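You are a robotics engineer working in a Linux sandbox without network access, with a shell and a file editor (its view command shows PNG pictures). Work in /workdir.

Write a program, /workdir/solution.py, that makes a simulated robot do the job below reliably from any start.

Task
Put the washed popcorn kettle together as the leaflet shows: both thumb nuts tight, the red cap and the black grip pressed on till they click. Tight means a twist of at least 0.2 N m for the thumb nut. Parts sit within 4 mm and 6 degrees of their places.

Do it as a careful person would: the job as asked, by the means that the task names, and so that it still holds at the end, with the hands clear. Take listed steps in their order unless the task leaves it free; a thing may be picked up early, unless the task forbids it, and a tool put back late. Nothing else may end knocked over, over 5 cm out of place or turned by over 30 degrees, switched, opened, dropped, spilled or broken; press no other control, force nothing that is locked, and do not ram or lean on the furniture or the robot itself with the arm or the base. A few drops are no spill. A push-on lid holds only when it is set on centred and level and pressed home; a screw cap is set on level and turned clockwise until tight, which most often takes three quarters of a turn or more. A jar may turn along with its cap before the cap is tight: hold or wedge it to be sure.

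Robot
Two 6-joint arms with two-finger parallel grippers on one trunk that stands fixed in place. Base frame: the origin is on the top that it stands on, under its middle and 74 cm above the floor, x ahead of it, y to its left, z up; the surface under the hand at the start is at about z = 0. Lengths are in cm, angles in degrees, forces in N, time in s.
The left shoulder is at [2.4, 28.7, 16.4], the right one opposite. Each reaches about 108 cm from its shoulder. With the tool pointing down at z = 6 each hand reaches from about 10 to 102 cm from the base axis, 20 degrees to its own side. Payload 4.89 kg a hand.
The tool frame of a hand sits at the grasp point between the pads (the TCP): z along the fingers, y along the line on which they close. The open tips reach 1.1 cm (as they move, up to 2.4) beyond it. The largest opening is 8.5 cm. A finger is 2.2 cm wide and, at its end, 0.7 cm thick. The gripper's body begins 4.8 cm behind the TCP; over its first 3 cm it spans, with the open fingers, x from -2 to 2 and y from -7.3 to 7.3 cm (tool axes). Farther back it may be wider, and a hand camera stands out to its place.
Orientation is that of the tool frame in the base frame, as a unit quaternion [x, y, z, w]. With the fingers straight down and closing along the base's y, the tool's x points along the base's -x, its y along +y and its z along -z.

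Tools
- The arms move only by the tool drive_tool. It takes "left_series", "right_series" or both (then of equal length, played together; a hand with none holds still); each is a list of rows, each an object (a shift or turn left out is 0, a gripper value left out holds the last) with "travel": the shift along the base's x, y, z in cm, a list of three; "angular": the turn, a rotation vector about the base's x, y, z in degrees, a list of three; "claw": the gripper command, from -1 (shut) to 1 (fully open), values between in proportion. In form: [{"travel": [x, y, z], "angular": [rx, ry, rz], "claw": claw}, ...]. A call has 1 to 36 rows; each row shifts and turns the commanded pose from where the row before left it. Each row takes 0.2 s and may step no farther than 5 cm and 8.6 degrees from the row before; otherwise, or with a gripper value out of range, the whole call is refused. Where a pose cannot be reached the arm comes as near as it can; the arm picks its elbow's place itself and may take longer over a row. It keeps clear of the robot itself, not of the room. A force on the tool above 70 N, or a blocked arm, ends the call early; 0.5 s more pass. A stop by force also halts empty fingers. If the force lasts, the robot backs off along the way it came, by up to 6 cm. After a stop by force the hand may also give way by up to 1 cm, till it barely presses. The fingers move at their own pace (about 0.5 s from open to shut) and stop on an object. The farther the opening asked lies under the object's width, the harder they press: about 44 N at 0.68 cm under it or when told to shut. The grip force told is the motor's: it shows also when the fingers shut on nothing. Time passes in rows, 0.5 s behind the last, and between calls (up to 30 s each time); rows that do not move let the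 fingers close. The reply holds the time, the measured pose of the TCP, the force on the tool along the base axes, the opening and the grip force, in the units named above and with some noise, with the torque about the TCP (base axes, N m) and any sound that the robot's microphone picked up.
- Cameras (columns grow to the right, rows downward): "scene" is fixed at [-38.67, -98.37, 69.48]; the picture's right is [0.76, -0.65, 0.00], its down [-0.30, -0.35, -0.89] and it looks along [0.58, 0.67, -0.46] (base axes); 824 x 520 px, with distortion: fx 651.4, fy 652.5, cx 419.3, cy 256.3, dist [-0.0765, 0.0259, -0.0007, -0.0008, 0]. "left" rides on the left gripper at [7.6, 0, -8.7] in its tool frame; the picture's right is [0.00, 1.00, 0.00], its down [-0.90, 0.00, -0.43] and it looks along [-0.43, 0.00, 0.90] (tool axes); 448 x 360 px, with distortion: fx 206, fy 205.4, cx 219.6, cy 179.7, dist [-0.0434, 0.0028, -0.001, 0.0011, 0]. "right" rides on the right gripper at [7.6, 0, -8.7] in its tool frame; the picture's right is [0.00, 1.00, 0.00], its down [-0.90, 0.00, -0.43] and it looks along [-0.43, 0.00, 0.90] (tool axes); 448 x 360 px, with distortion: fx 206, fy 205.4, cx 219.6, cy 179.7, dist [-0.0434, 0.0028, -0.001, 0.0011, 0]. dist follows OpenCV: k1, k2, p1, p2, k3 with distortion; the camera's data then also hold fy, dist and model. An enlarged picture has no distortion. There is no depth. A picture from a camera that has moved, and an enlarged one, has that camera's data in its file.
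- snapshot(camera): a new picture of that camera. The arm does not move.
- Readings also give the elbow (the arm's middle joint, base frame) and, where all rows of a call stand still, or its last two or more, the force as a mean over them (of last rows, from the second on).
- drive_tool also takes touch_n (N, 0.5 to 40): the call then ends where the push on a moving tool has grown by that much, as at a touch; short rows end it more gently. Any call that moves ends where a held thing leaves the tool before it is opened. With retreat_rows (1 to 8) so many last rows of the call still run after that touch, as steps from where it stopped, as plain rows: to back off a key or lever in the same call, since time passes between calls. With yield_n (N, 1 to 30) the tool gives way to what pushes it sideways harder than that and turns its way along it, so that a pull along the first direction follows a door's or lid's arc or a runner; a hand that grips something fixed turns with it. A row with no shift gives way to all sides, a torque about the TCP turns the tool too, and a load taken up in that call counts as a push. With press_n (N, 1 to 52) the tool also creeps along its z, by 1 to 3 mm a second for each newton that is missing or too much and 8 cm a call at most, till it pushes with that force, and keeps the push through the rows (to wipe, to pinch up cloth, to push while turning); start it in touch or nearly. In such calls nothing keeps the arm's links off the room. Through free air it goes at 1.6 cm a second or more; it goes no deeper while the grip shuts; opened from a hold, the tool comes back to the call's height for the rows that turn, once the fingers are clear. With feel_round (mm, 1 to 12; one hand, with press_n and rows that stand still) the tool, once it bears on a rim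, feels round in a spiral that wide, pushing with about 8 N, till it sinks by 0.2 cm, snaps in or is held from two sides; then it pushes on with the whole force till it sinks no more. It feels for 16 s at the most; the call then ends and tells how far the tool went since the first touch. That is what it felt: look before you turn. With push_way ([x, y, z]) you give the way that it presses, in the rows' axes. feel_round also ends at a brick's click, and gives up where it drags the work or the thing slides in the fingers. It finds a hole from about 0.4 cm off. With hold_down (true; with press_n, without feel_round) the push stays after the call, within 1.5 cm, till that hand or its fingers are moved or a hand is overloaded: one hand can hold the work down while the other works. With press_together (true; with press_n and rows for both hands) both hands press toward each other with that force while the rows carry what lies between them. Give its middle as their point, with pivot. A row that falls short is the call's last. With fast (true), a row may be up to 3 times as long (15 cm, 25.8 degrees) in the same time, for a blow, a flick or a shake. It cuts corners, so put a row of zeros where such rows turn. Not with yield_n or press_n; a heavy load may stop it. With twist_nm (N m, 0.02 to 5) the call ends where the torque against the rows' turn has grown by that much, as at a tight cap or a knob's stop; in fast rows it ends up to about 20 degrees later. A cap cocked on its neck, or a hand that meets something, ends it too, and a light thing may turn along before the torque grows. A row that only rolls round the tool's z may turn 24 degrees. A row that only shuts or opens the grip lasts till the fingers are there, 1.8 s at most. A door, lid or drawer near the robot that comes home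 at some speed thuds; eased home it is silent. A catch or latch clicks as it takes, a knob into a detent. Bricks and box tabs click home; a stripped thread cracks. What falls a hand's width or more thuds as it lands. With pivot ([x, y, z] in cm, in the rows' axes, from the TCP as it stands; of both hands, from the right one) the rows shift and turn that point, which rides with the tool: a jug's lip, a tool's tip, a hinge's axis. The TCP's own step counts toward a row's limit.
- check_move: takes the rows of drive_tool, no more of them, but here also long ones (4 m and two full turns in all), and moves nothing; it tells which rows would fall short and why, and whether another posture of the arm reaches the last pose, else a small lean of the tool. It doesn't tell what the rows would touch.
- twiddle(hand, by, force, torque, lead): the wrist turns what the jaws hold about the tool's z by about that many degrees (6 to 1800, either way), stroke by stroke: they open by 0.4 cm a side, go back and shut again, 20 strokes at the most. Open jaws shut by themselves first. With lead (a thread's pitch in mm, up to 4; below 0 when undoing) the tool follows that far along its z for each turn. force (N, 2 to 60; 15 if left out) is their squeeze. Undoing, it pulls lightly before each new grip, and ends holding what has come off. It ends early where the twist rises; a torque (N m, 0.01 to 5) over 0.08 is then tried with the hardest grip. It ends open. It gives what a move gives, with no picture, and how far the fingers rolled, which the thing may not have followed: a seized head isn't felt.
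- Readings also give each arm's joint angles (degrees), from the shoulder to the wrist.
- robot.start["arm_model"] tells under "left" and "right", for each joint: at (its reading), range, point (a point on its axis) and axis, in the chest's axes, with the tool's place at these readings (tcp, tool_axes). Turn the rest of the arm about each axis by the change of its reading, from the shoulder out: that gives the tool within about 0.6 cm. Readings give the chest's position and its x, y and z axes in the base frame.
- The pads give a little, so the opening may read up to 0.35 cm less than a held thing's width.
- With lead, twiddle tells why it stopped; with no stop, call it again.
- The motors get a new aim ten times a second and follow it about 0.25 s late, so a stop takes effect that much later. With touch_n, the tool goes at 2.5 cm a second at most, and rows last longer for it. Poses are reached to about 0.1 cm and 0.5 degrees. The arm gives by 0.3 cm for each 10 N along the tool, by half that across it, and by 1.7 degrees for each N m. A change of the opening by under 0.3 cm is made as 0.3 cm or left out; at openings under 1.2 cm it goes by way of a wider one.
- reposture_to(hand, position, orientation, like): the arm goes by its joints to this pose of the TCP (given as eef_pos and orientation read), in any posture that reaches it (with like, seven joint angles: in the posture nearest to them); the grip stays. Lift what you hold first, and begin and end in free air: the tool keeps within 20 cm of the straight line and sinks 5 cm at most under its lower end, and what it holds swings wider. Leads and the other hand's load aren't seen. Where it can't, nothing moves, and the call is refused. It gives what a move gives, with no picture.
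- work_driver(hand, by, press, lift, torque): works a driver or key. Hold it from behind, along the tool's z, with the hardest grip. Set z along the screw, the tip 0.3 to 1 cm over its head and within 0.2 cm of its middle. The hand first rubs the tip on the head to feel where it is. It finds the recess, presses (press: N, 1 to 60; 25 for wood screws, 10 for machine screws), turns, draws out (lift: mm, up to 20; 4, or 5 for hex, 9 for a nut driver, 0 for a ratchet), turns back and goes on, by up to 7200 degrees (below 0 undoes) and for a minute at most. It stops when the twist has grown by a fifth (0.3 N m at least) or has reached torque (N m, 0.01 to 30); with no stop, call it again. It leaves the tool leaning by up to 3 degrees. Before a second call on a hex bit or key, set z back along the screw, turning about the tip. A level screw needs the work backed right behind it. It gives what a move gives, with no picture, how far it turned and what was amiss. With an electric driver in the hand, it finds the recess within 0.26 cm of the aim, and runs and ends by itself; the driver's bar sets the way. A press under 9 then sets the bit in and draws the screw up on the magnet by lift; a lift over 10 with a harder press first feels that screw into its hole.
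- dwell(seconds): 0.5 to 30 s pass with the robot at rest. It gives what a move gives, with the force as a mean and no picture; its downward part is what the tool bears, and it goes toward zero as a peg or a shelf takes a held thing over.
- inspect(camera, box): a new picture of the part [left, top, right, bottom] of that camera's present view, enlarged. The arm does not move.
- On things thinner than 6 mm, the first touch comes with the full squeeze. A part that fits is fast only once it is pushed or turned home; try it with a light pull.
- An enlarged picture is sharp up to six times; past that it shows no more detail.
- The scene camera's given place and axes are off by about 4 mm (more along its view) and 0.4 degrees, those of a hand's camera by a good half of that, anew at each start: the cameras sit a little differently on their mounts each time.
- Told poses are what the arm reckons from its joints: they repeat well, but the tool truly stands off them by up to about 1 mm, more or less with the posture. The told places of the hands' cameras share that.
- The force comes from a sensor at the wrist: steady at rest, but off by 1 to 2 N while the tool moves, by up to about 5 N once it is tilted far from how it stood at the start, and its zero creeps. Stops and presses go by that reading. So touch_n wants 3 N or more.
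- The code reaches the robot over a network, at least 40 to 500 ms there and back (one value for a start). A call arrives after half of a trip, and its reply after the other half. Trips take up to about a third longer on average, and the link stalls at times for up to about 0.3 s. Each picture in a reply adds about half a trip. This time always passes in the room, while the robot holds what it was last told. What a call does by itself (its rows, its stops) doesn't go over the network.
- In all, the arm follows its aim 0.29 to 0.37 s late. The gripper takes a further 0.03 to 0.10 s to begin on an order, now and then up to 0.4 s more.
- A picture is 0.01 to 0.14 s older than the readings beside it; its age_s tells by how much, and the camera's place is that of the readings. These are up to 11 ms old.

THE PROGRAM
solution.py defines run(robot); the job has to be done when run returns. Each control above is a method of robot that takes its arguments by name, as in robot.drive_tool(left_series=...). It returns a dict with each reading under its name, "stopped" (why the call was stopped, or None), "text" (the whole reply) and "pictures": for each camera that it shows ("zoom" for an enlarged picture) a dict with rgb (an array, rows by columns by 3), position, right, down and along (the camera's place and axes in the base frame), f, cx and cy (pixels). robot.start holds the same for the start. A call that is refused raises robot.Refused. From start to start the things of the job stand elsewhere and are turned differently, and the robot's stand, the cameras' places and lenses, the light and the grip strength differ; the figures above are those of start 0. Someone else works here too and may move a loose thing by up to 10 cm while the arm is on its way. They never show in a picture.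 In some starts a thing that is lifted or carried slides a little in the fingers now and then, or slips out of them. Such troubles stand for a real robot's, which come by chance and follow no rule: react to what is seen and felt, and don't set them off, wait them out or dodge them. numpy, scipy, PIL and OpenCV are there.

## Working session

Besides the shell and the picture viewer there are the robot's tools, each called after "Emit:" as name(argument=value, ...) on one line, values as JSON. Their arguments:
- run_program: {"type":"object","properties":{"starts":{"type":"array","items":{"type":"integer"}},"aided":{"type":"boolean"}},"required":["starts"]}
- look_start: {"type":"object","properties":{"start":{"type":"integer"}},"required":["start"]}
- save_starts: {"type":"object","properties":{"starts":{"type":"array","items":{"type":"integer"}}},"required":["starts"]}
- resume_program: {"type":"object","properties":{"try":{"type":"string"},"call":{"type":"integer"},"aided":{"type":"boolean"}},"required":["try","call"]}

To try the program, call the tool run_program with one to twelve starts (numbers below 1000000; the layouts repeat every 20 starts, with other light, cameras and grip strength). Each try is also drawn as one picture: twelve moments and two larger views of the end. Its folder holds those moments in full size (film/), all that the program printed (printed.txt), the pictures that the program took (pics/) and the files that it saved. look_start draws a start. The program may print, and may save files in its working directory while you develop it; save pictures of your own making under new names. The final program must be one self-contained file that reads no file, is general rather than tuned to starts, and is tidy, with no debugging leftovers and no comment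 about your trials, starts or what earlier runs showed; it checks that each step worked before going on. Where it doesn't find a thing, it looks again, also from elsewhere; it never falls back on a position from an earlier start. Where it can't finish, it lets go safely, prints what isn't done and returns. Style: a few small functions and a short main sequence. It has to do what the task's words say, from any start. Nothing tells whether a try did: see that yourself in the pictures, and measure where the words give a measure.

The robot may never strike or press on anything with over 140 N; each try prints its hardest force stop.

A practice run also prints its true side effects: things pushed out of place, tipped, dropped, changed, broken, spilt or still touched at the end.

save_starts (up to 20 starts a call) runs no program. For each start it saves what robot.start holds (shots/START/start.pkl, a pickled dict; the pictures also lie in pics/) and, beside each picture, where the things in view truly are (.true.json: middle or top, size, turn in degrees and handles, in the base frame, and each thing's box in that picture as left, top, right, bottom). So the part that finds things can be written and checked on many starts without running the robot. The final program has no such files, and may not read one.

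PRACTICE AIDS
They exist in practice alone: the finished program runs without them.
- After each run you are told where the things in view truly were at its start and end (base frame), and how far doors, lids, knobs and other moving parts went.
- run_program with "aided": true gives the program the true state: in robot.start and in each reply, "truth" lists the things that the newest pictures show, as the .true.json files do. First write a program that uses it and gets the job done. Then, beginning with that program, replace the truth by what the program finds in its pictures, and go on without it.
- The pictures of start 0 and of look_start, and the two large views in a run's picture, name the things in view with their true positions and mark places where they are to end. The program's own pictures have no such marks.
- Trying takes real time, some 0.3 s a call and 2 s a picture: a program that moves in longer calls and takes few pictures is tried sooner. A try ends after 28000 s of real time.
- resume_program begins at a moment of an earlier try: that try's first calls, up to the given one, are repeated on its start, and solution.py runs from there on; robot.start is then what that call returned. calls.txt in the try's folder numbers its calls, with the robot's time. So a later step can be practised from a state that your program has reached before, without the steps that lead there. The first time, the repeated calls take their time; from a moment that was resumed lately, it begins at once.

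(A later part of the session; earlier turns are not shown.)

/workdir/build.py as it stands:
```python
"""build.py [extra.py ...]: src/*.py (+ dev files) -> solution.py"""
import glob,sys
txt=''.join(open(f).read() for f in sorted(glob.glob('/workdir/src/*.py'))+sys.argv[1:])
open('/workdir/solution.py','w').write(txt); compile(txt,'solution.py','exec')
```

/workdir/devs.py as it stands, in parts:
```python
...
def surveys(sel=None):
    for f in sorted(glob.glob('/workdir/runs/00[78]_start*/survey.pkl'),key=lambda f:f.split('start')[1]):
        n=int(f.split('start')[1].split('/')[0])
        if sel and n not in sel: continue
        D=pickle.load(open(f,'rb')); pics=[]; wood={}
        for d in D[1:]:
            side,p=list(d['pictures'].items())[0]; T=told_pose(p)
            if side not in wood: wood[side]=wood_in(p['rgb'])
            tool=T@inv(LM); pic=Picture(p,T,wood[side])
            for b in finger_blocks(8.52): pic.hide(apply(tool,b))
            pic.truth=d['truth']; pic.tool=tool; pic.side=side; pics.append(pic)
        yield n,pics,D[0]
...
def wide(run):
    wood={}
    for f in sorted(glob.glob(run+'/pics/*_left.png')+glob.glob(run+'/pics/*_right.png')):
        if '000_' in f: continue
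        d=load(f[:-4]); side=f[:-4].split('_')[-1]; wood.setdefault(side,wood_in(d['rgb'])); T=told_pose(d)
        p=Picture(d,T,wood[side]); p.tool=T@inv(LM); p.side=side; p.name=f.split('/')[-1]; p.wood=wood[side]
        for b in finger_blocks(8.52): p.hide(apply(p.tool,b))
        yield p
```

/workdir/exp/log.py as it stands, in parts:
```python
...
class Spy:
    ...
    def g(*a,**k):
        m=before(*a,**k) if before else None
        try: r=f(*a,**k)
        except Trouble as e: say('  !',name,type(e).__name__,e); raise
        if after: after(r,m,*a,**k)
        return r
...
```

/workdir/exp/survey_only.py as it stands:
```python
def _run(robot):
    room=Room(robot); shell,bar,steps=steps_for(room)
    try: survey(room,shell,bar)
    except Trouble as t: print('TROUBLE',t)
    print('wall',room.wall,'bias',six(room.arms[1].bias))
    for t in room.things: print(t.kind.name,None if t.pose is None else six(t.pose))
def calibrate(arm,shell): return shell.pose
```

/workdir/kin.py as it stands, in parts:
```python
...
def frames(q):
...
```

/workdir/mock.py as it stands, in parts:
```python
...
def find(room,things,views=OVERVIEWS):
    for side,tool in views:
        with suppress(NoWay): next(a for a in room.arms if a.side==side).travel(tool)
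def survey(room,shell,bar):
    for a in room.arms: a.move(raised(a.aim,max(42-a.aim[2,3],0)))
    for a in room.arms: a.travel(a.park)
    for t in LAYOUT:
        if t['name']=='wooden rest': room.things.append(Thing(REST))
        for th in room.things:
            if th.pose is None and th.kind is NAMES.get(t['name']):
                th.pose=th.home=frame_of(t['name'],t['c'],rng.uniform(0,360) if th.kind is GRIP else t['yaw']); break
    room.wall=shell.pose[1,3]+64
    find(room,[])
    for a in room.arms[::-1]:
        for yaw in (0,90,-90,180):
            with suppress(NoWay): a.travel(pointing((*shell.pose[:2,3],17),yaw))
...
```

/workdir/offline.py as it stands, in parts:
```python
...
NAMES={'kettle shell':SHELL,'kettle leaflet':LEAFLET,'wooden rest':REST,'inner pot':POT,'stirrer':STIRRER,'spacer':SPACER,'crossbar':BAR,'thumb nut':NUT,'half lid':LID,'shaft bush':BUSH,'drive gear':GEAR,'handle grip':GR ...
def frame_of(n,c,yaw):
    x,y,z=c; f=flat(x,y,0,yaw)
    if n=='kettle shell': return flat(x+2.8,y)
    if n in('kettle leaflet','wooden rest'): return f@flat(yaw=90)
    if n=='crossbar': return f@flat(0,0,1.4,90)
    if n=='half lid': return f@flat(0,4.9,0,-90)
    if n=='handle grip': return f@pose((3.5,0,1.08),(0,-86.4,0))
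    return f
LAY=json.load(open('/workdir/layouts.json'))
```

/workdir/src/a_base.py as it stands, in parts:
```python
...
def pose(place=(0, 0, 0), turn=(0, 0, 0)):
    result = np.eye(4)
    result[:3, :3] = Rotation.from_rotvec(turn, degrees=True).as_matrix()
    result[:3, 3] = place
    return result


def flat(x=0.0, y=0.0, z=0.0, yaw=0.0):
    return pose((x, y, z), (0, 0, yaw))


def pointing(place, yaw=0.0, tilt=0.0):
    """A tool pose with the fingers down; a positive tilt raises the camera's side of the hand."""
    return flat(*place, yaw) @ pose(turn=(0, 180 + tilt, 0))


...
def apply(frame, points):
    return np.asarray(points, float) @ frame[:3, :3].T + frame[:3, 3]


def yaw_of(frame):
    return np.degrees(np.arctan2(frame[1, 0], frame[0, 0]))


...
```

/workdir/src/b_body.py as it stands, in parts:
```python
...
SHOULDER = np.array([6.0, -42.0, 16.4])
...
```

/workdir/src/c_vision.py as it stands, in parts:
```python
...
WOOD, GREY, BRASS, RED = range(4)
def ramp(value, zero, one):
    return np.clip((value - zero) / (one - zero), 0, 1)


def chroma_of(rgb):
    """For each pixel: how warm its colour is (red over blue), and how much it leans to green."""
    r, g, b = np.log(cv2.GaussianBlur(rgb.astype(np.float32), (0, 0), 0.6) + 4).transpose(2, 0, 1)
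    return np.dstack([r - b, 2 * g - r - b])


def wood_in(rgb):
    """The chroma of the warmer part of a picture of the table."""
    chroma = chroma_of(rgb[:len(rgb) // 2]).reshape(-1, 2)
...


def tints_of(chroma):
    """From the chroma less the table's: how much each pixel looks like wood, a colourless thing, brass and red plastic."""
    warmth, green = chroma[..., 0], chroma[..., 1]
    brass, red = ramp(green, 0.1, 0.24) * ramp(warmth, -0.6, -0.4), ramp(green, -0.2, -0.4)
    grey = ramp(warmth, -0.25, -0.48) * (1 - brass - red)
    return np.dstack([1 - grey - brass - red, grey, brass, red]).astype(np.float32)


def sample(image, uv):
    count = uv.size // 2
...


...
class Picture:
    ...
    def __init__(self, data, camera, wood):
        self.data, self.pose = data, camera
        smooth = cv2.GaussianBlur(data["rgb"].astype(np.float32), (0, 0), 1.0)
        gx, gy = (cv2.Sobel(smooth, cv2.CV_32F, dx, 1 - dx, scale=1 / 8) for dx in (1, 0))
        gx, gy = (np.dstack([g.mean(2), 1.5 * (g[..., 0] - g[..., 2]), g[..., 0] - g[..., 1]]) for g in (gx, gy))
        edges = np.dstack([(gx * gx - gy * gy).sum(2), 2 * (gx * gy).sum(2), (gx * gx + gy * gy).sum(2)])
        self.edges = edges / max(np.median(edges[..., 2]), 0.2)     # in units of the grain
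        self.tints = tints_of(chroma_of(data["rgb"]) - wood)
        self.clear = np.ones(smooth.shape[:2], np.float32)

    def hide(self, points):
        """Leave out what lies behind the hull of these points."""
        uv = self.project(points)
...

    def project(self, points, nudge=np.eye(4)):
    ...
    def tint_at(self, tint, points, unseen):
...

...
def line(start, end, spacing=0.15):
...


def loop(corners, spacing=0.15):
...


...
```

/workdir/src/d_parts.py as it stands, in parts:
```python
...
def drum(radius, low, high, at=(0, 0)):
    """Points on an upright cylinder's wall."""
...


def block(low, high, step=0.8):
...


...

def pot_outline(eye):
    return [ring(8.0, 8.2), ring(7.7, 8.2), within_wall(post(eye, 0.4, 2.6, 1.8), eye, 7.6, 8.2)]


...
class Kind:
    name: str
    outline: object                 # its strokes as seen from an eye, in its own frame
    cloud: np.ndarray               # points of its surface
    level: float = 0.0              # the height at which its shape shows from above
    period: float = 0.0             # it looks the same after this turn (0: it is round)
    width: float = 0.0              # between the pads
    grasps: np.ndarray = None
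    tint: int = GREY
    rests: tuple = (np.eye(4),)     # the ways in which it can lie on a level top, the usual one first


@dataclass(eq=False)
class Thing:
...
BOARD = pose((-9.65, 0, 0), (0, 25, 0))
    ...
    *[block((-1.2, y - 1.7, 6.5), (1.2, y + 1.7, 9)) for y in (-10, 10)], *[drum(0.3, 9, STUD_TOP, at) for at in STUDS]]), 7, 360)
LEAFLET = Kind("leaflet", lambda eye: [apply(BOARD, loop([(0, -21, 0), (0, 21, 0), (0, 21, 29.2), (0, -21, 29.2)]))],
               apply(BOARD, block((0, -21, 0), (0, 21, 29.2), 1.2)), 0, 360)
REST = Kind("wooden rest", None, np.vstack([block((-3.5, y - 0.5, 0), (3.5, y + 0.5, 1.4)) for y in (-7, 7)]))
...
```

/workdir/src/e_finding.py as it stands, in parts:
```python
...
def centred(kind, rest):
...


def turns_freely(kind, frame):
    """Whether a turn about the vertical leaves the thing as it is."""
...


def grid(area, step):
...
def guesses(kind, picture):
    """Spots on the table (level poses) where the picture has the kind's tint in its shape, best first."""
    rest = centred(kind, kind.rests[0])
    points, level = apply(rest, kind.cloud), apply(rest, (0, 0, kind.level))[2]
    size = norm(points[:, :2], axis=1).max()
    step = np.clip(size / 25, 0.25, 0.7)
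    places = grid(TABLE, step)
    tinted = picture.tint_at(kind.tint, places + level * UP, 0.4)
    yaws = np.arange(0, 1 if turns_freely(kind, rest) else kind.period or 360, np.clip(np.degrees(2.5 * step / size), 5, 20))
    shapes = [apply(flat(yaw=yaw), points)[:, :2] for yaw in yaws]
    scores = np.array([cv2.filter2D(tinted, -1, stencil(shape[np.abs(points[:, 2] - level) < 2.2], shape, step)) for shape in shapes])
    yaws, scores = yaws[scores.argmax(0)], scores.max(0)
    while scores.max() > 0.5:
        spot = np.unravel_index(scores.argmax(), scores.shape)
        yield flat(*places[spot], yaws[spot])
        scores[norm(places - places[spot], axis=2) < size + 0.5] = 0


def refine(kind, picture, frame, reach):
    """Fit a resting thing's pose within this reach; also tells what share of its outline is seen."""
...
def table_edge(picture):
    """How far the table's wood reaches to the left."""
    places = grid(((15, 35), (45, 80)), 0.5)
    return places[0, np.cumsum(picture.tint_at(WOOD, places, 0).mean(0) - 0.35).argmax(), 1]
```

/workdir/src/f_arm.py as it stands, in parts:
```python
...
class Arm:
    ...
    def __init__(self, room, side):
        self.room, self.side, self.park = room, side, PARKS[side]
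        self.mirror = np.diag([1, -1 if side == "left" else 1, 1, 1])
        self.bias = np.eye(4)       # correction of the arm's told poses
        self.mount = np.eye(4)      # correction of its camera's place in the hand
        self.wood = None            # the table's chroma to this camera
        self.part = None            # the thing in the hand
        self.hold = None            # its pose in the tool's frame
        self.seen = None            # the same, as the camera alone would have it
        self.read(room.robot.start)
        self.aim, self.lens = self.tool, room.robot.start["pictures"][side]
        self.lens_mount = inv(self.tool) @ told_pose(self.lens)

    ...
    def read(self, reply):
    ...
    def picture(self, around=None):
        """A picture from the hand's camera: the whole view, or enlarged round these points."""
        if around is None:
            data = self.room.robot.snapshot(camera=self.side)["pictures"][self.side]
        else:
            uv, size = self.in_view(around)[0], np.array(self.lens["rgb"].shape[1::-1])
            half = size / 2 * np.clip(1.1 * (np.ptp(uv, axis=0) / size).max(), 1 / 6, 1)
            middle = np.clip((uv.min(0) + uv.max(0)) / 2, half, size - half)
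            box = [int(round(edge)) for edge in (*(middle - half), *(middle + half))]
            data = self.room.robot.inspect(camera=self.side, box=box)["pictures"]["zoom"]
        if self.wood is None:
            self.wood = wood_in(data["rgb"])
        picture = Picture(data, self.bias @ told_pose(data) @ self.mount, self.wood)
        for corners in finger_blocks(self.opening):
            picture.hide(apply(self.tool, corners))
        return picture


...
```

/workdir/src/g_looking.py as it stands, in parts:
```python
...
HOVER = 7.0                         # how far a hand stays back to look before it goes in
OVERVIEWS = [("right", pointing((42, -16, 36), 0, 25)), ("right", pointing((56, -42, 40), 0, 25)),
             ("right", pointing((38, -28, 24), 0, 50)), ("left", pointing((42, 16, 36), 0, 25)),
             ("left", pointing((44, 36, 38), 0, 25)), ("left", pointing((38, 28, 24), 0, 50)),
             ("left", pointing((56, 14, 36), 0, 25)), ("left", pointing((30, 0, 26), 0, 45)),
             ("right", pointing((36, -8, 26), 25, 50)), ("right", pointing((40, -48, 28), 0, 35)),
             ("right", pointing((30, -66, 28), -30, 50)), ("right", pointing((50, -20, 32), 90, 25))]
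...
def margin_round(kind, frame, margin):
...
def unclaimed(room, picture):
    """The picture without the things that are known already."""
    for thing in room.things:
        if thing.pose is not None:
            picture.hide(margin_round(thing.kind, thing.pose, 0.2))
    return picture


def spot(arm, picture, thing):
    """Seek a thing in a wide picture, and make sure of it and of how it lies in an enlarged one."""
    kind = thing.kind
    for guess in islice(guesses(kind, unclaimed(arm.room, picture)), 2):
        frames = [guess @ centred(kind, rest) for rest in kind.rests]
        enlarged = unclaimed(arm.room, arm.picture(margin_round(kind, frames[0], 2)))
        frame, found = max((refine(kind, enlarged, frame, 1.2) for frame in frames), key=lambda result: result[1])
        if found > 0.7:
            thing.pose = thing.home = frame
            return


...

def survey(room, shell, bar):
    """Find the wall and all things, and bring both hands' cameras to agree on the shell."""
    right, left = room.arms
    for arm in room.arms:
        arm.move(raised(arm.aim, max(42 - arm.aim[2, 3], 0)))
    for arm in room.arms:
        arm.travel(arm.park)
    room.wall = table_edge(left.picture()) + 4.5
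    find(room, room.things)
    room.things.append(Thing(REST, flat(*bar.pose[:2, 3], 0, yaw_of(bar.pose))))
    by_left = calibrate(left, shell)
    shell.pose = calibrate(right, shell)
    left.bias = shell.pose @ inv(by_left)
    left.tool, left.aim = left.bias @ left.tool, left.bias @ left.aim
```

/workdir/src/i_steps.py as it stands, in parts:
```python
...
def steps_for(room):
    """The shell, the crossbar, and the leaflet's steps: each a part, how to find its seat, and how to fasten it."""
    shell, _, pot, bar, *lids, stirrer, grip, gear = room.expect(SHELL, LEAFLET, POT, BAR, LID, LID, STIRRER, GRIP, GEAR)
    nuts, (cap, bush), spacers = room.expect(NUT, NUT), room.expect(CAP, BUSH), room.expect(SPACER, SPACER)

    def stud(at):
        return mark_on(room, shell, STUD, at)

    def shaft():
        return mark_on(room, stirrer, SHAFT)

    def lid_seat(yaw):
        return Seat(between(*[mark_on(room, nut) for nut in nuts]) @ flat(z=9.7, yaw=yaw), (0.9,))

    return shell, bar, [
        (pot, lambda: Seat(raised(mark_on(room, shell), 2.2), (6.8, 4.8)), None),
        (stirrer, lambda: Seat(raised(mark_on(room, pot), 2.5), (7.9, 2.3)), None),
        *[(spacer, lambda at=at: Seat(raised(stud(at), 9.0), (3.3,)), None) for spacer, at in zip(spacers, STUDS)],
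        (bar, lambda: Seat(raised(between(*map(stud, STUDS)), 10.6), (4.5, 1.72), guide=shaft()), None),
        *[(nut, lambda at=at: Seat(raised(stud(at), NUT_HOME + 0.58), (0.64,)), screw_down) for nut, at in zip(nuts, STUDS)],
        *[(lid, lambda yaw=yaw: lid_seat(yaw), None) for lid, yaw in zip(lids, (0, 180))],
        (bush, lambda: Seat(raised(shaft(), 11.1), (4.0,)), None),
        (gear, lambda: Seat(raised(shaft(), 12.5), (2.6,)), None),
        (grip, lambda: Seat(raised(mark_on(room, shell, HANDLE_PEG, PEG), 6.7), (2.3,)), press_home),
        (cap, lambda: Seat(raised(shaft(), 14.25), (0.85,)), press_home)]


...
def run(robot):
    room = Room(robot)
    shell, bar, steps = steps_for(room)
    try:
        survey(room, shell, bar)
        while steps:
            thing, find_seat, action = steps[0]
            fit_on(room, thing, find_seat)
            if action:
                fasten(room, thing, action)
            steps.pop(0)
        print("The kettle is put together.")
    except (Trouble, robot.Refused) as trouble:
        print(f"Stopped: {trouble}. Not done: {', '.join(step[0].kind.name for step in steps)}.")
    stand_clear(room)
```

View /tmp/m.png

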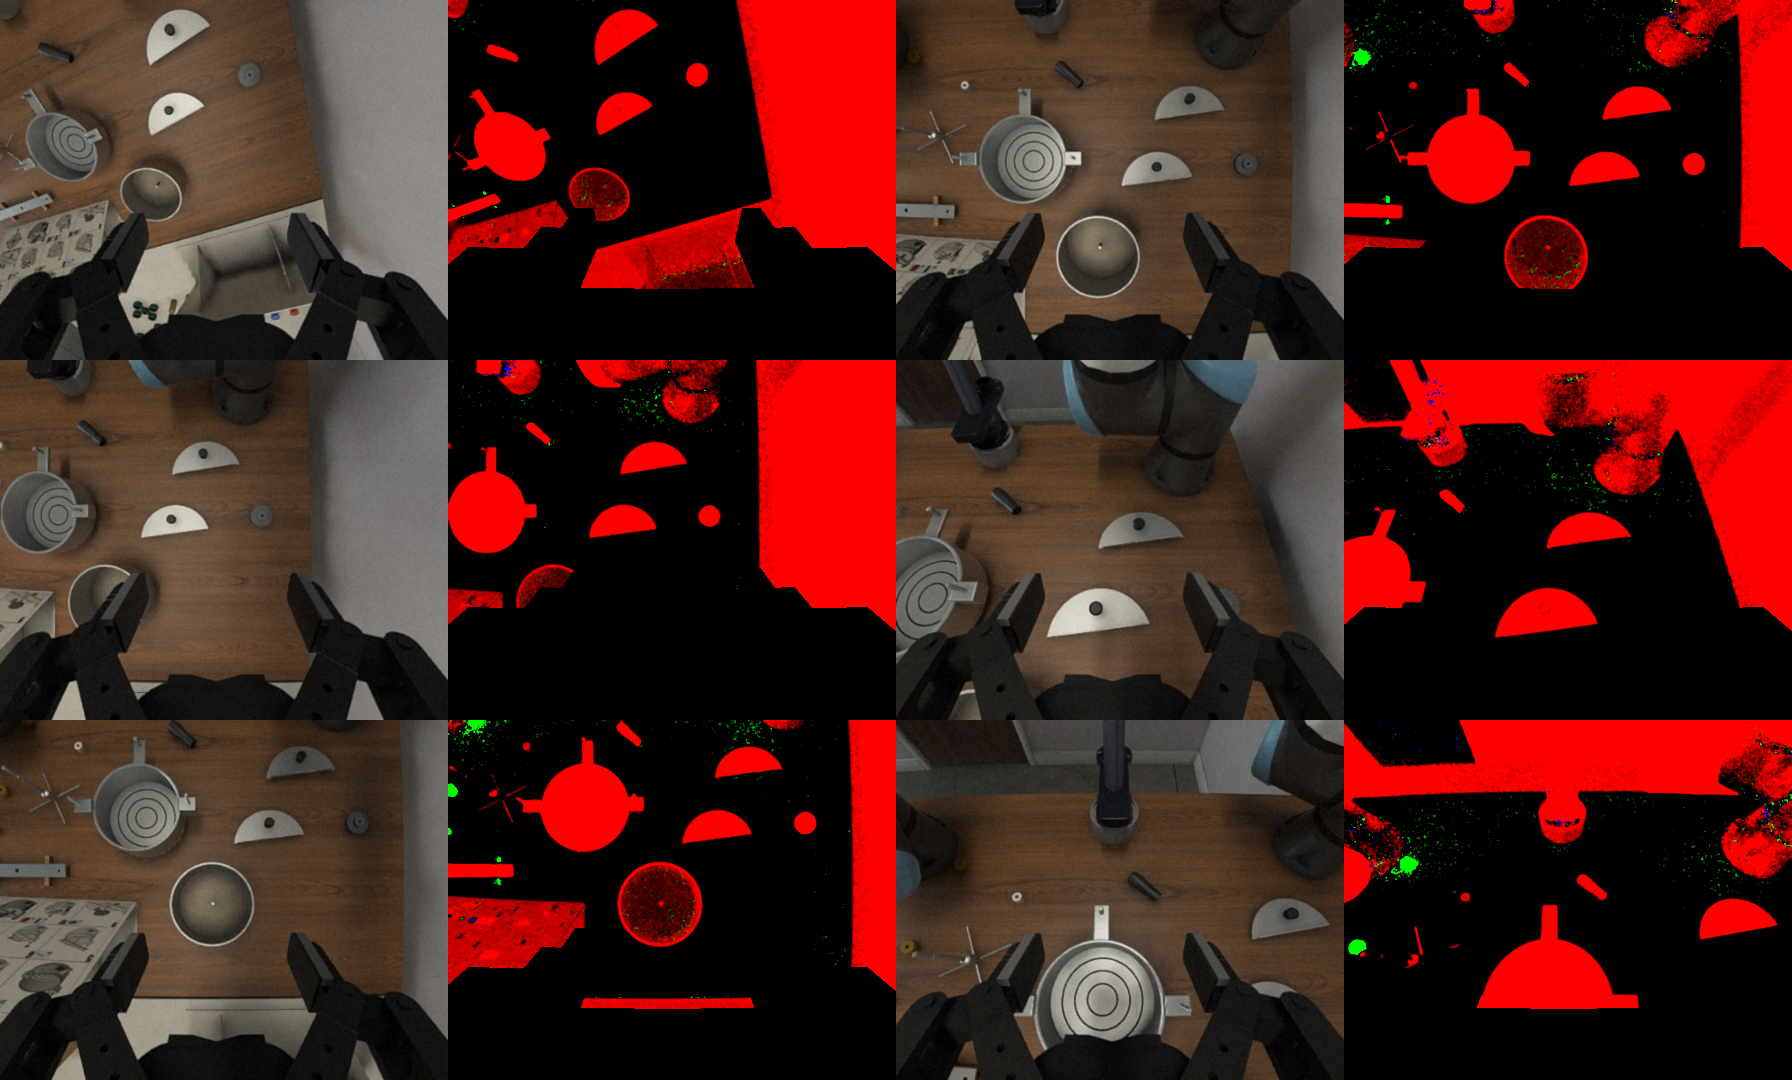

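```bash
cd /workdir; python3 - <<'E'
import re
def sub(f,a,b,c=1):
    s=open(f).read(); assert a in s,(f,a); open(f,'w').write(s.replace(a,b,c))
sub('src/c_vision.py',"ramp(warmth, -0.25, -0.48)","ramp(warmth, -0.22, -0.45)")
sub('src/c_vision.py',"        self.tints = tints_of(chroma_of(data[\"rgb\"]) - wood)\n","        self.chroma = chroma_of(data[\"rgb\"]) - wood\n        self.tints = tints_of(self.chroma)\n")
sub('src/e_finding.py','''    """How far the table's wood reaches to the left."""
    places = grid(((15, 35), (45, 80)), 0.5)
    return places[0, np.cumsum(picture.tint_at(WOOD, places, 0).mean(0) - 0.35).argmax(), 1]''','''    """How far the table's warm colour reaches to the left."""
    places = grid(((10, 35), (50, 80)), 0.5)
    warmth = np.median(sample(picture.chroma, picture.project(places))[..., 0], 0)
    return places[0, np.gradient(warmth).argmin(), 1]''')
sub('src/e_finding.py',"    yaws = np.arange(0, 1 if turns_freely(kind, rest) else kind.period or 360, np.clip(np.degrees(2.5 * step / size), 5, 20))\n",
"    sway = 0.5 if turns_freely(kind, rest) else min(kind.sway, (kind.period or 360) / 2)\n    yaws = np.arange(-sway, sway, np.clip(np.degrees(2.5 * step / size), 5, 20))\n")
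sub('src/d_parts.py',"the usual one first\n","the usual one first\n    sway: float = 180.0             # how far it may be turned from facing the robot\n")
sub('src/d_parts.py',"1.2)), 0, 360)","1.2)), 0, 360, sway=30)")
sub('src/f_arm.py',"""            data = self.room.robot.snapshot(camera=self.side)["pictures"][self.side]
""","""            data = self.room.robot.snapshot(camera=self.side)["pictures"][self.side]
            self.wood = wood_in(data["rgb"])
""")
sub('src/f_arm.py',"""        if self.wood is None:
            self.wood = wood_in(data["rgb"])
""","")
sub('src/f_arm.py',"        self.wood = None            # the table's chroma to this camera\n","        self.wood = np.zeros(2)     # the table's chroma in its last wide picture\n")
sub('devs.py',"            if side not in wood: wood[side]=wood_in(p['rgb'])","            wood[side]=wood_in(p['rgb'])")
sub('devs.py',"wood.setdefault(side,wood_in(d['rgb']))","wood[side]=wood_in(d['rgb'])")
E
cat > /tmp/t4.py <<'E'
exec(open('/workdir/devs.py').read())
full=LEAFLET.outline
low=lambda eye:[apply(BOARD,np.vstack([line((0,-21,0),(0,21,0))]+[line((0,y,0),(0,y,18)) for y in (-21,21)]))]
for n,pics,d0 in surveys():
    L=LAY[str(n%20)]; g=lambda m:[t for t in L if t['name']==m][0]; t=g('kettle leaflet')
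    o=''
    for i in (2,3,4):
        gs=list(islice(guesses(LEAFLET,pics[i]),2)); o+=' | %d'%len(gs)
        for G in gs[:1]:
            f0=G@centred(LEAFLET,np.eye(4))
            o+=' g%s %d'%((f0[:2,3]-t['c'][:2]).round(1),yaw_of(f0)-t['yaw']-90)
            for ol in (full,low):
                LEAFLET.outline=ol; f,fo=refine(LEAFLET,pics[i],f0,3); o+=' %.2f%s'%(fo,(f[:2,3]-t['c'][:2]).round(1))
    print(n,o)
E
python3 /tmp/t4.py
```

```text
20  | 1 g[-0.5  2.3] -3 0.56[-0.2  0. ] 0.56[-0.2  0. ] | 1 g[-0.5 -5.8] 2 0.54[-0.5 -3.4] 0.53[ 1.4 -3.4] | 2 g[-0.5  2.3] -3 0.83[-0.3  0.3] 0.82[-0.3  0.2]
21  | 1 g[-9.9 -0.5] -20 0.53[-9.8 -1.4] 0.48[-9.8 -1.5] | 1 g[0.1 0. ] 0 0.81[-0.1 -0.3] 0.84[-0.1 -0.2] | 1 g[0.1 0. ] 0 0.69[-0.  -0.2] 0.74[ 0.1 -0.2]
22  | 2 g[0.7 6.9] -3 0.45[0.6 9.1] 0.45[0.6 9.1] | 2 g[-0.  -2.6] 2 0.72[ 0.2 -0.4] 0.78[ 0.3 -0.2] | 2 g[-0.  2.] -3 0.66[0.2 0.2] 0.81[0.3 0. ]
23  | 1 g[0.8 3.7] 0 0.56[0.8 5.4] 0.56[0.8 5.4] | 2 g[ 0.1 -5.4] 0 0.50[ 0.  -3.8] 0.47[ 0.  -3.9] | 2 g[ 0.1 -0.5] 0 0.67[ 0.2 -0.2] 0.78[ 0.4 -0.5]
24  | 1 g[-7.6 -3.1] -5 0.37[-6.7 -0.5] 0.34[-6.7 -0.5] | 1 g[0.1 0. ] 0 0.75[0.2 0.1] 0.78[0.4 0.3] | 1 g[0.1 0. ] 0 0.64[ 0.1 -1.1] 0.81[0.6 0.5]
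25  | 2 g[0.1 2. ] 0 0.70[-0.2  2.4] 0.62[-0.2 -0.5] | 2 g[ 0.1 -0.1] 0 0.65[ 0.4 -0.6] 0.80[ 0.3 -0.6] | 2 g[ 0.1 -0.1] 0 0.76[-0.1  0.1] 0.76[ 0.1 -0.2]
26  | 1 g[-12.9   1.3] 4 0.41[-12.    0.8] 0.30[-13.8   4.9] | 1 g[ 0.4 -0.4] -1 0.90[-0.1  0.6] 0.93[-0.   0.5] | 1 g[-0.3  0.3] -1 0.76[0.5 0.1] 0.81[0.4 0.2]
27  | 1 g[0.1 0.4] 4 0.59[ 0.4 -0.1] 0.59[ 0.4 -0.1] | 2 g[ 0.1 -6.6] 4 0.56[ 2.8 -3.9] 0.56[ 2.8 -3.9] | 2 g[0.1 2.9] -1 0.57[0.  0.1] 0.84[ 0.1 -0.6]
28  | 2 g[0.2 5.3] 3 0.53[-0.3  6.8] 0.53[-0.3  6.8] | 2 g[ 0.2 -3.1] 3 0.69[ 0.1 -0.4] 0.78[ 0.1 -0.1] | 2 g[ 0.2 -2.4] 3 0.71[0.  0.3] 0.82[0.1 0.1]
29  | 2 g[0.1 4.7] 0 0.54[0.2 3.2] 0.56[0.2 3.2] | 2 g[0.1 0.5] 0 0.78[ 0.  -0.2] 0.83[ 0.1 -0.2] | 2 g[ 0.1 -0.2] 0 0.81[0.1 0. ] 0.85[ 0.1 -0.1]
30  | 2 g[-0.2  8.8] -4 0.23[ 0.1 12.4] 0.34[-0.1 12.3] | 2 g[-0.2  0. ] 1 0.77[-0.2 -0.3] 0.80[-0.1 -0.1] | 2 g[-0.2  0. ] 1 0.69[-0.1  0.3] 0.76[0.3 0.1]
31  | 1 g[-0.6  7.4] 2 0.63[-0.8  8.2] 0.59[-0.8  8.2] | 1 g[ 0.1 -0.3] 2 0.65[ 0.3 -0.1] 0.76[0.3 0.1] | 2 g[0.1 0.4] 2 0.88[0.1 0.2] 0.89[0.1 0.2]
32  | 2 g[0.8 6.9] -3 0.53[0.5 5.5] 0.53[0.5 5.5] | 2 g[ 0.1 -2.6] 2 0.68[ 0.2 -0.3] 0.83[ 0.2 -0.2] | 2 g[0.1 2. ] -3 0.82[0.2 0.1] 0.82[ 0.2 -0. ]
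33  | 1 g[0.5 5.5] 0 0.29[-0.4  8.7] 0.29[-0.4  8.7] | 1 g[-0.2 -0.1] 0 0.72[-0.1 -0.2] 0.81[-0. -0.] | 2 g[-0.2 -0.1] 0 0.67[-0.2  0.5] 0.81[-0.1  0.3]
34  | 2 g[-8.4  6.5] 2 0.38[-7.5  8.9] 0.38[-7.5  8.8] | 1 g[-0. -4.] 2 0.59[-0.1 -0.9] 0.66[-0.1 -0.8] | 1 g[-0.  -0.5] 2 0.58[0.8 0.2] 0.67[ 0.  -0.3]
35  | 2 g[0.2 3.9] 0 0.53[0.1 5.3] 0.52[0.1 5.4] | 2 g[ 0.2 -6.3] 5 0.51[ 0.1 -3.7] 0.47[ 0.1 -3.8] | 2 g[ 0.2 -0.3] 0 0.68[ 0.1 -0.1] 0.80[ 0.3 -0.4]
36  | 2 g[-0.2  7.4] 3 0.51[-0.2  6.1] 0.51[-0.2  6.1] | 2 g[-0.2 -3.1] 3 0.75[-0.1 -0.5] 0.80[-0.  -0.4] | 2 g[-0.2  0.8] -2 0.78[-0.1 -0. ] 0.85[-0.  -0.2]
37  | 2 g[0.1 1.2] 0 0.55[-0.3 -0.6] 0.57[-0.3  3.4] | 2 g[ 0.1 -0.2] 0 0.75[-0.3 -0.7] 0.82[-0.3 -0.6] | 2 g[ 0.1 -0.2] 0 0.80[-0.4 -0.2] 0.81[-0.2 -0.4]
38  | 2 g[0.3 7.1] 4 0.59[0.2 4.1] 0.59[0.2 4.1] | 2 g[ 0.3 -0.2] -1 0.68[ 0.1 -0.4] 0.84[ 0.1 -0.4] | 2 g[ 0.3 -0.2] -1 0.80[ 0.1 -0.1] 0.86[ 0.2 -0.3]
39  | 2 g[-10.1  -1.5] -5 0.47[-9.3 -1. ] 0.31[-7.2 -1.1] | 2 g[ 0.4 -0.5] 0 0.87[-0.1 -0.6] 0.87[-0.1 -0.5] | 2 g[ 0.4 -0.5] 0 0.71[-0.1 -0.5] 0.85[ 0.  -0.6]
```

```bash
cd /workdir; cat > ed.py <<'E'
def sub(f,a,b):
    f='/workdir/'+f; s=open(f).read(); assert s.count(a)==1,(f,s.count(a),a); open(f,'w').write(s.replace(a,b))
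E
python3 - <<'E'
from ed import sub
sub('src/d_parts.py','''LEAFLET = Kind("leaflet", lambda eye: [apply(BOARD, loop([(0, -21, 0), (0, 21, 0), (0, 21, 29.2), (0, -21, 29.2)]))],
               apply(BOARD, block((0, -21, 0), (0, 21, 29.2), 1.2)), 0, 360, sway=30)''','''LEAFLET = Kind("leaflet", leaflet_outline, apply(BOARD, block((0, -21, 0), (0, 21, 29.2), 1.2)), 0, 360, sway=30)''')
sub('src/d_parts.py','''def pot_outline(eye):''','''def leaflet_outline(eye):
    return [apply(BOARD, strokes) for strokes in (line((0, -21, 0), (0, 21, 0)), *[line((0, y, 0), (0, y, 18)) for y in (-21, 21)])]


def pot_outline(eye):''')
sub('src/g_looking.py','''OVERVIEWS = [("right", pointing((42, -16, 36), 0, 25)), ("right", pointing((56, -42, 40), 0, 25)),
             ("right", pointing((38, -28, 24), 0, 50)), ("left", pointing((42, 16, 36), 0, 25)),
             ("left", pointing((44, 36, 38), 0, 25)), ("left", pointing((38, 28, 24), 0, 50)),
             ("left", pointing((56, 14, 36), 0, 25)), ("left", pointing((30, 0, 26), 0, 45)),
''','''OVERVIEWS = [("right", pointing((56, -42, 40), 0, 25)), ("right", pointing((42, -16, 36), 0, 25)),
             ("left", pointing((56, 14, 36), 0, 25)), ("left", pointing((44, 36, 38), 0, 25)),
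             ("left", pointing((38, 28, 24), 0, 50)), ("right", pointing((38, -28, 24), 0, 50)),
             ("left", pointing((42, 16, 36), 0, 25)), ("left", pointing((30, 0, 26), 0, 45)),
''')
sub('src/g_looking.py','''    """The picture without the things that are known already."""
''','''    """The picture without the robot's feet and the things that are known already."""
    for radius, at in ((5.5, (-3, 0)), (7, SHOULDER[:2]), (7, SHOULDER[:2] * (1, -1))):
        picture.hide(drum(radius, 0, 14, at))
''')
sub('src/g_looking.py','''        frame, found = max((refine(kind, enlarged, frame, 1.2) for frame in frames), key=lambda result: result[1])
        if found > 0.7:
            thing.pose = thing.home = frame
            return
''','''        frames, found = zip(*[refine(kind, enlarged, frame, max(1.2, np.ptp(kind.cloud) / 14)) for frame in frames])
        best = np.argmax([found[0] + 0.08, *found[1:]])
        if found[best] > 0.65:
            thing.pose = thing.home = frames[best]
            return
''')
sub('src/g_looking.py','''def survey(room, shell, bar):
    """Find the wall and all things, and bring both hands' cameras to agree on the shell."""''','''def survey(room, shell, leaflet, bar):
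    """Find the wall, bring both hands' cameras to agree on the shell, and find all other things."""''')
sub('src/g_looking.py','''    find(room, room.things)
    room.things.append(Thing(REST, flat(*bar.pose[:2, 3], 0, yaw_of(bar.pose))))
    by_left''','''    find(room, [shell, leaflet])
    by_left''')
sub('src/g_looking.py','''left.bias @ left.tool, left.bias @ left.aim
''','''left.bias @ left.tool, left.bias @ left.aim
    find(room, room.things)
    room.things.append(Thing(REST, flat(*bar.pose[:2, 3], 0, yaw_of(bar.pose))))
''')
sub('src/i_steps.py','''"""The shell, the crossbar, and the leaflet's steps''','''"""The things that the survey must know, and the leaflet's steps''')
sub('src/i_steps.py',"shell, _, pot,","shell, leaflet, pot,")
sub('src/i_steps.py',"    return shell, bar, [","    return (shell, leaflet, bar), [")
sub('src/i_steps.py',"    shell, bar, steps = steps_for(room)","    landmarks, steps = steps_for(room)")
sub('src/i_steps.py',"survey(room, shell, bar)","survey(room, *landmarks)")
sub('mock.py',"def survey(room,shell,bar):","def survey(room,shell,leaflet,bar):")
sub('exp/survey_only.py',"shell,bar,steps=steps_for(room)","lm,steps=steps_for(room)")
sub('exp/survey_only.py',"survey(room,shell,bar)","survey(room,*lm)")
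E
cat > /tmp/t5.py <<'E'
exec(open('/workdir/devs.py').read())
from collections import defaultdict
R=defaultdict(list)
for n,pics,d0 in surveys():
    L=LAY[str(n%20)]
    room=type('R',(),{})(); room.things=[]
    for p in pics: unclaimed(room,p)
    for name in ('kettle shell','inner pot','crossbar','half lid','stirrer','handle grip','drive gear','thumb nut','shaft cap','shaft bush','spacer'):
        kind=NAMES[name]
        for t in [t for t in L if t['name']==name]:
            hit=''
            for i in (4,2,8,5,6,1,7):
                gs=list(islice(guesses(kind,pics[i]),3)); d=[norm(g[:2,3]-t['c'][:2]) for g in gs]
                hit+=str(int(np.argmin(d))) if d and min(d)<(3 if name in('half lid','kettle shell') else 1.4) else '.'
            R[name].append(hit)
        for t in [t for t in L if t['name']==name]:
            for p in pics: p.hide(margin_round(kind,frame_of(name,t['c'],t['yaw']),.2))
for k,v in R.items(): print(k,' '.join(v))
E
time python3 /tmp/t5.py; python3 mock.py 3
```

```text
kettle shell 000..10 000..10 .0001.0 .0001.0 000..10 000..00 000..00 00001.0 .0001.0 .0001.0 .000.10 .0001.0 .0001.0 000..00 000..00 00001.0 .0001.0 .0001.0 .0001.0 0000.10
inner pot ..0...0 ..0...0 ..00..0 ..0...0 ..0...0 ..0...0 ..0.... ..0.... ..00..0 ..00... ..0...0 ..0.... ..0.... ..0.... ..0...0 ..00..0 ..00..0 ..00..0 ..00..0 ..0...0
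crossbar 00..... 00..... 000...0 000...0 0...... 00...0. 00..... 000.... 000...0 000.... 00..... 000...0 000...0 00..... 00..... 0.0...0 000...0 000...0 0.0.... 00.....
half lid .1000.0 .0111.1 .1.1101 1000020 .0110.1 ..00..0 .1000.0 .012..1 .1110.0 .0001.1 .0.10.0 .1001.1 .000..0 .1.1001 .0100.0 .1011.1 .0..000 .1001.1 .0100.0 .1011.1 0010000 .1011.1 10.1001 .1001.0 .0110.0 .1001.1 .011000 .1001.1 .1110.0 .0001.1 .1001.0 .011001 .020000 .1011.1 .01.001 .1001.0 .0100.0 .1011.1 .0000.0 .1111.1
stirrer 000..00 00...00 000..00 000..00 000..00 00...0. 00...0. 000..00 000..00 000..00 00...00 000..00 000..00 00...00 00...00 000..00 000..00 000..00 000..00 000..00
handle grip 0000000 .2000.0 0000000 ..00..0 .0000.0 ..000.0 .0000.0 ..00..0 ..00..0 ..00..0 .0001.0 ..000.0 ..00..0 .0000.0 .000..0 ..000.0 ..00..0 ..00..0 ..00..0 ..00..0
drive gear ..00..0 ..00..0 ..000.0 ..000.0 .0000.0 .0000.0 .0000.0 .0010.0 ..000.0 ..00..0 .0000.0 ..00..0 ..000.0 .0002.0 .0000.0 ..00..0 ..000.0 ..000.0 ..000.0 ..000.0
thumb nut 010..0. 202..10 00..... .1...00 000..0. 1...... 110...0 002..1. .0.0010 01...0. 11...1. 000..00 010.... 10...0. 110...0 00...0. 10...0. 011..10 001..0. 110..10 10...0. 01..... 111..0. 000..10 112..2. 000..00 1000000 01..... 01...2. 2000000 101..00 010..1. 12..... 00..... 000..0. .2...21 01..... 100..0. 100.... 01.....
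shaft cap 00...0. 00...0. 00..... 000..00 000..0. 0000..0 00..... 000..00 000...0 00...0. 00...0. 000..00 00...0. 00...0. 00..... .0..000 0000000 000..0. .00..00 000..0.
shaft bush 000..0. 00..... 00...0. 001..00 00...0. 00...0. 00...0. 0000... 000.... 000.... 00..... 00..... 000..00 00...0. 00...0. 000..00 000.... 2000000 000.... 000..0.
spacer 00..... 110..00 100.010 011..01 .1...01 000..10 01...0. .000010 .1000.0 001.... 01..... 100..00 01..... 10..... 000..1. 111..00 1000000 01..... 11..... 000.... 000..00 111..11 00..... 110..00 1.00..1 001..00 11..... 00...0. 01...0. 100..10 01..... 1000000 .1..100 000.... 010..00 101.... 001..01 110...0 100.101 0110010
The kettle is put together.
3 cpu 18 robot 549 pot:l0/0 stir:r0/0 spac:r14/15 spac:r30/29 cros:r0/0 nut:r0/0 nut:r14/14 lid:l15/15 lid:l0/0 bush:r30/29 gear:r15/14 grip:r29/60 cap:r15/14
real	3m41.951s
user	3m40.199s
sys	0m2.627s
```

```bash
cd /workdir; python3 build.py exp/log.py
```

```text
(no output)
```

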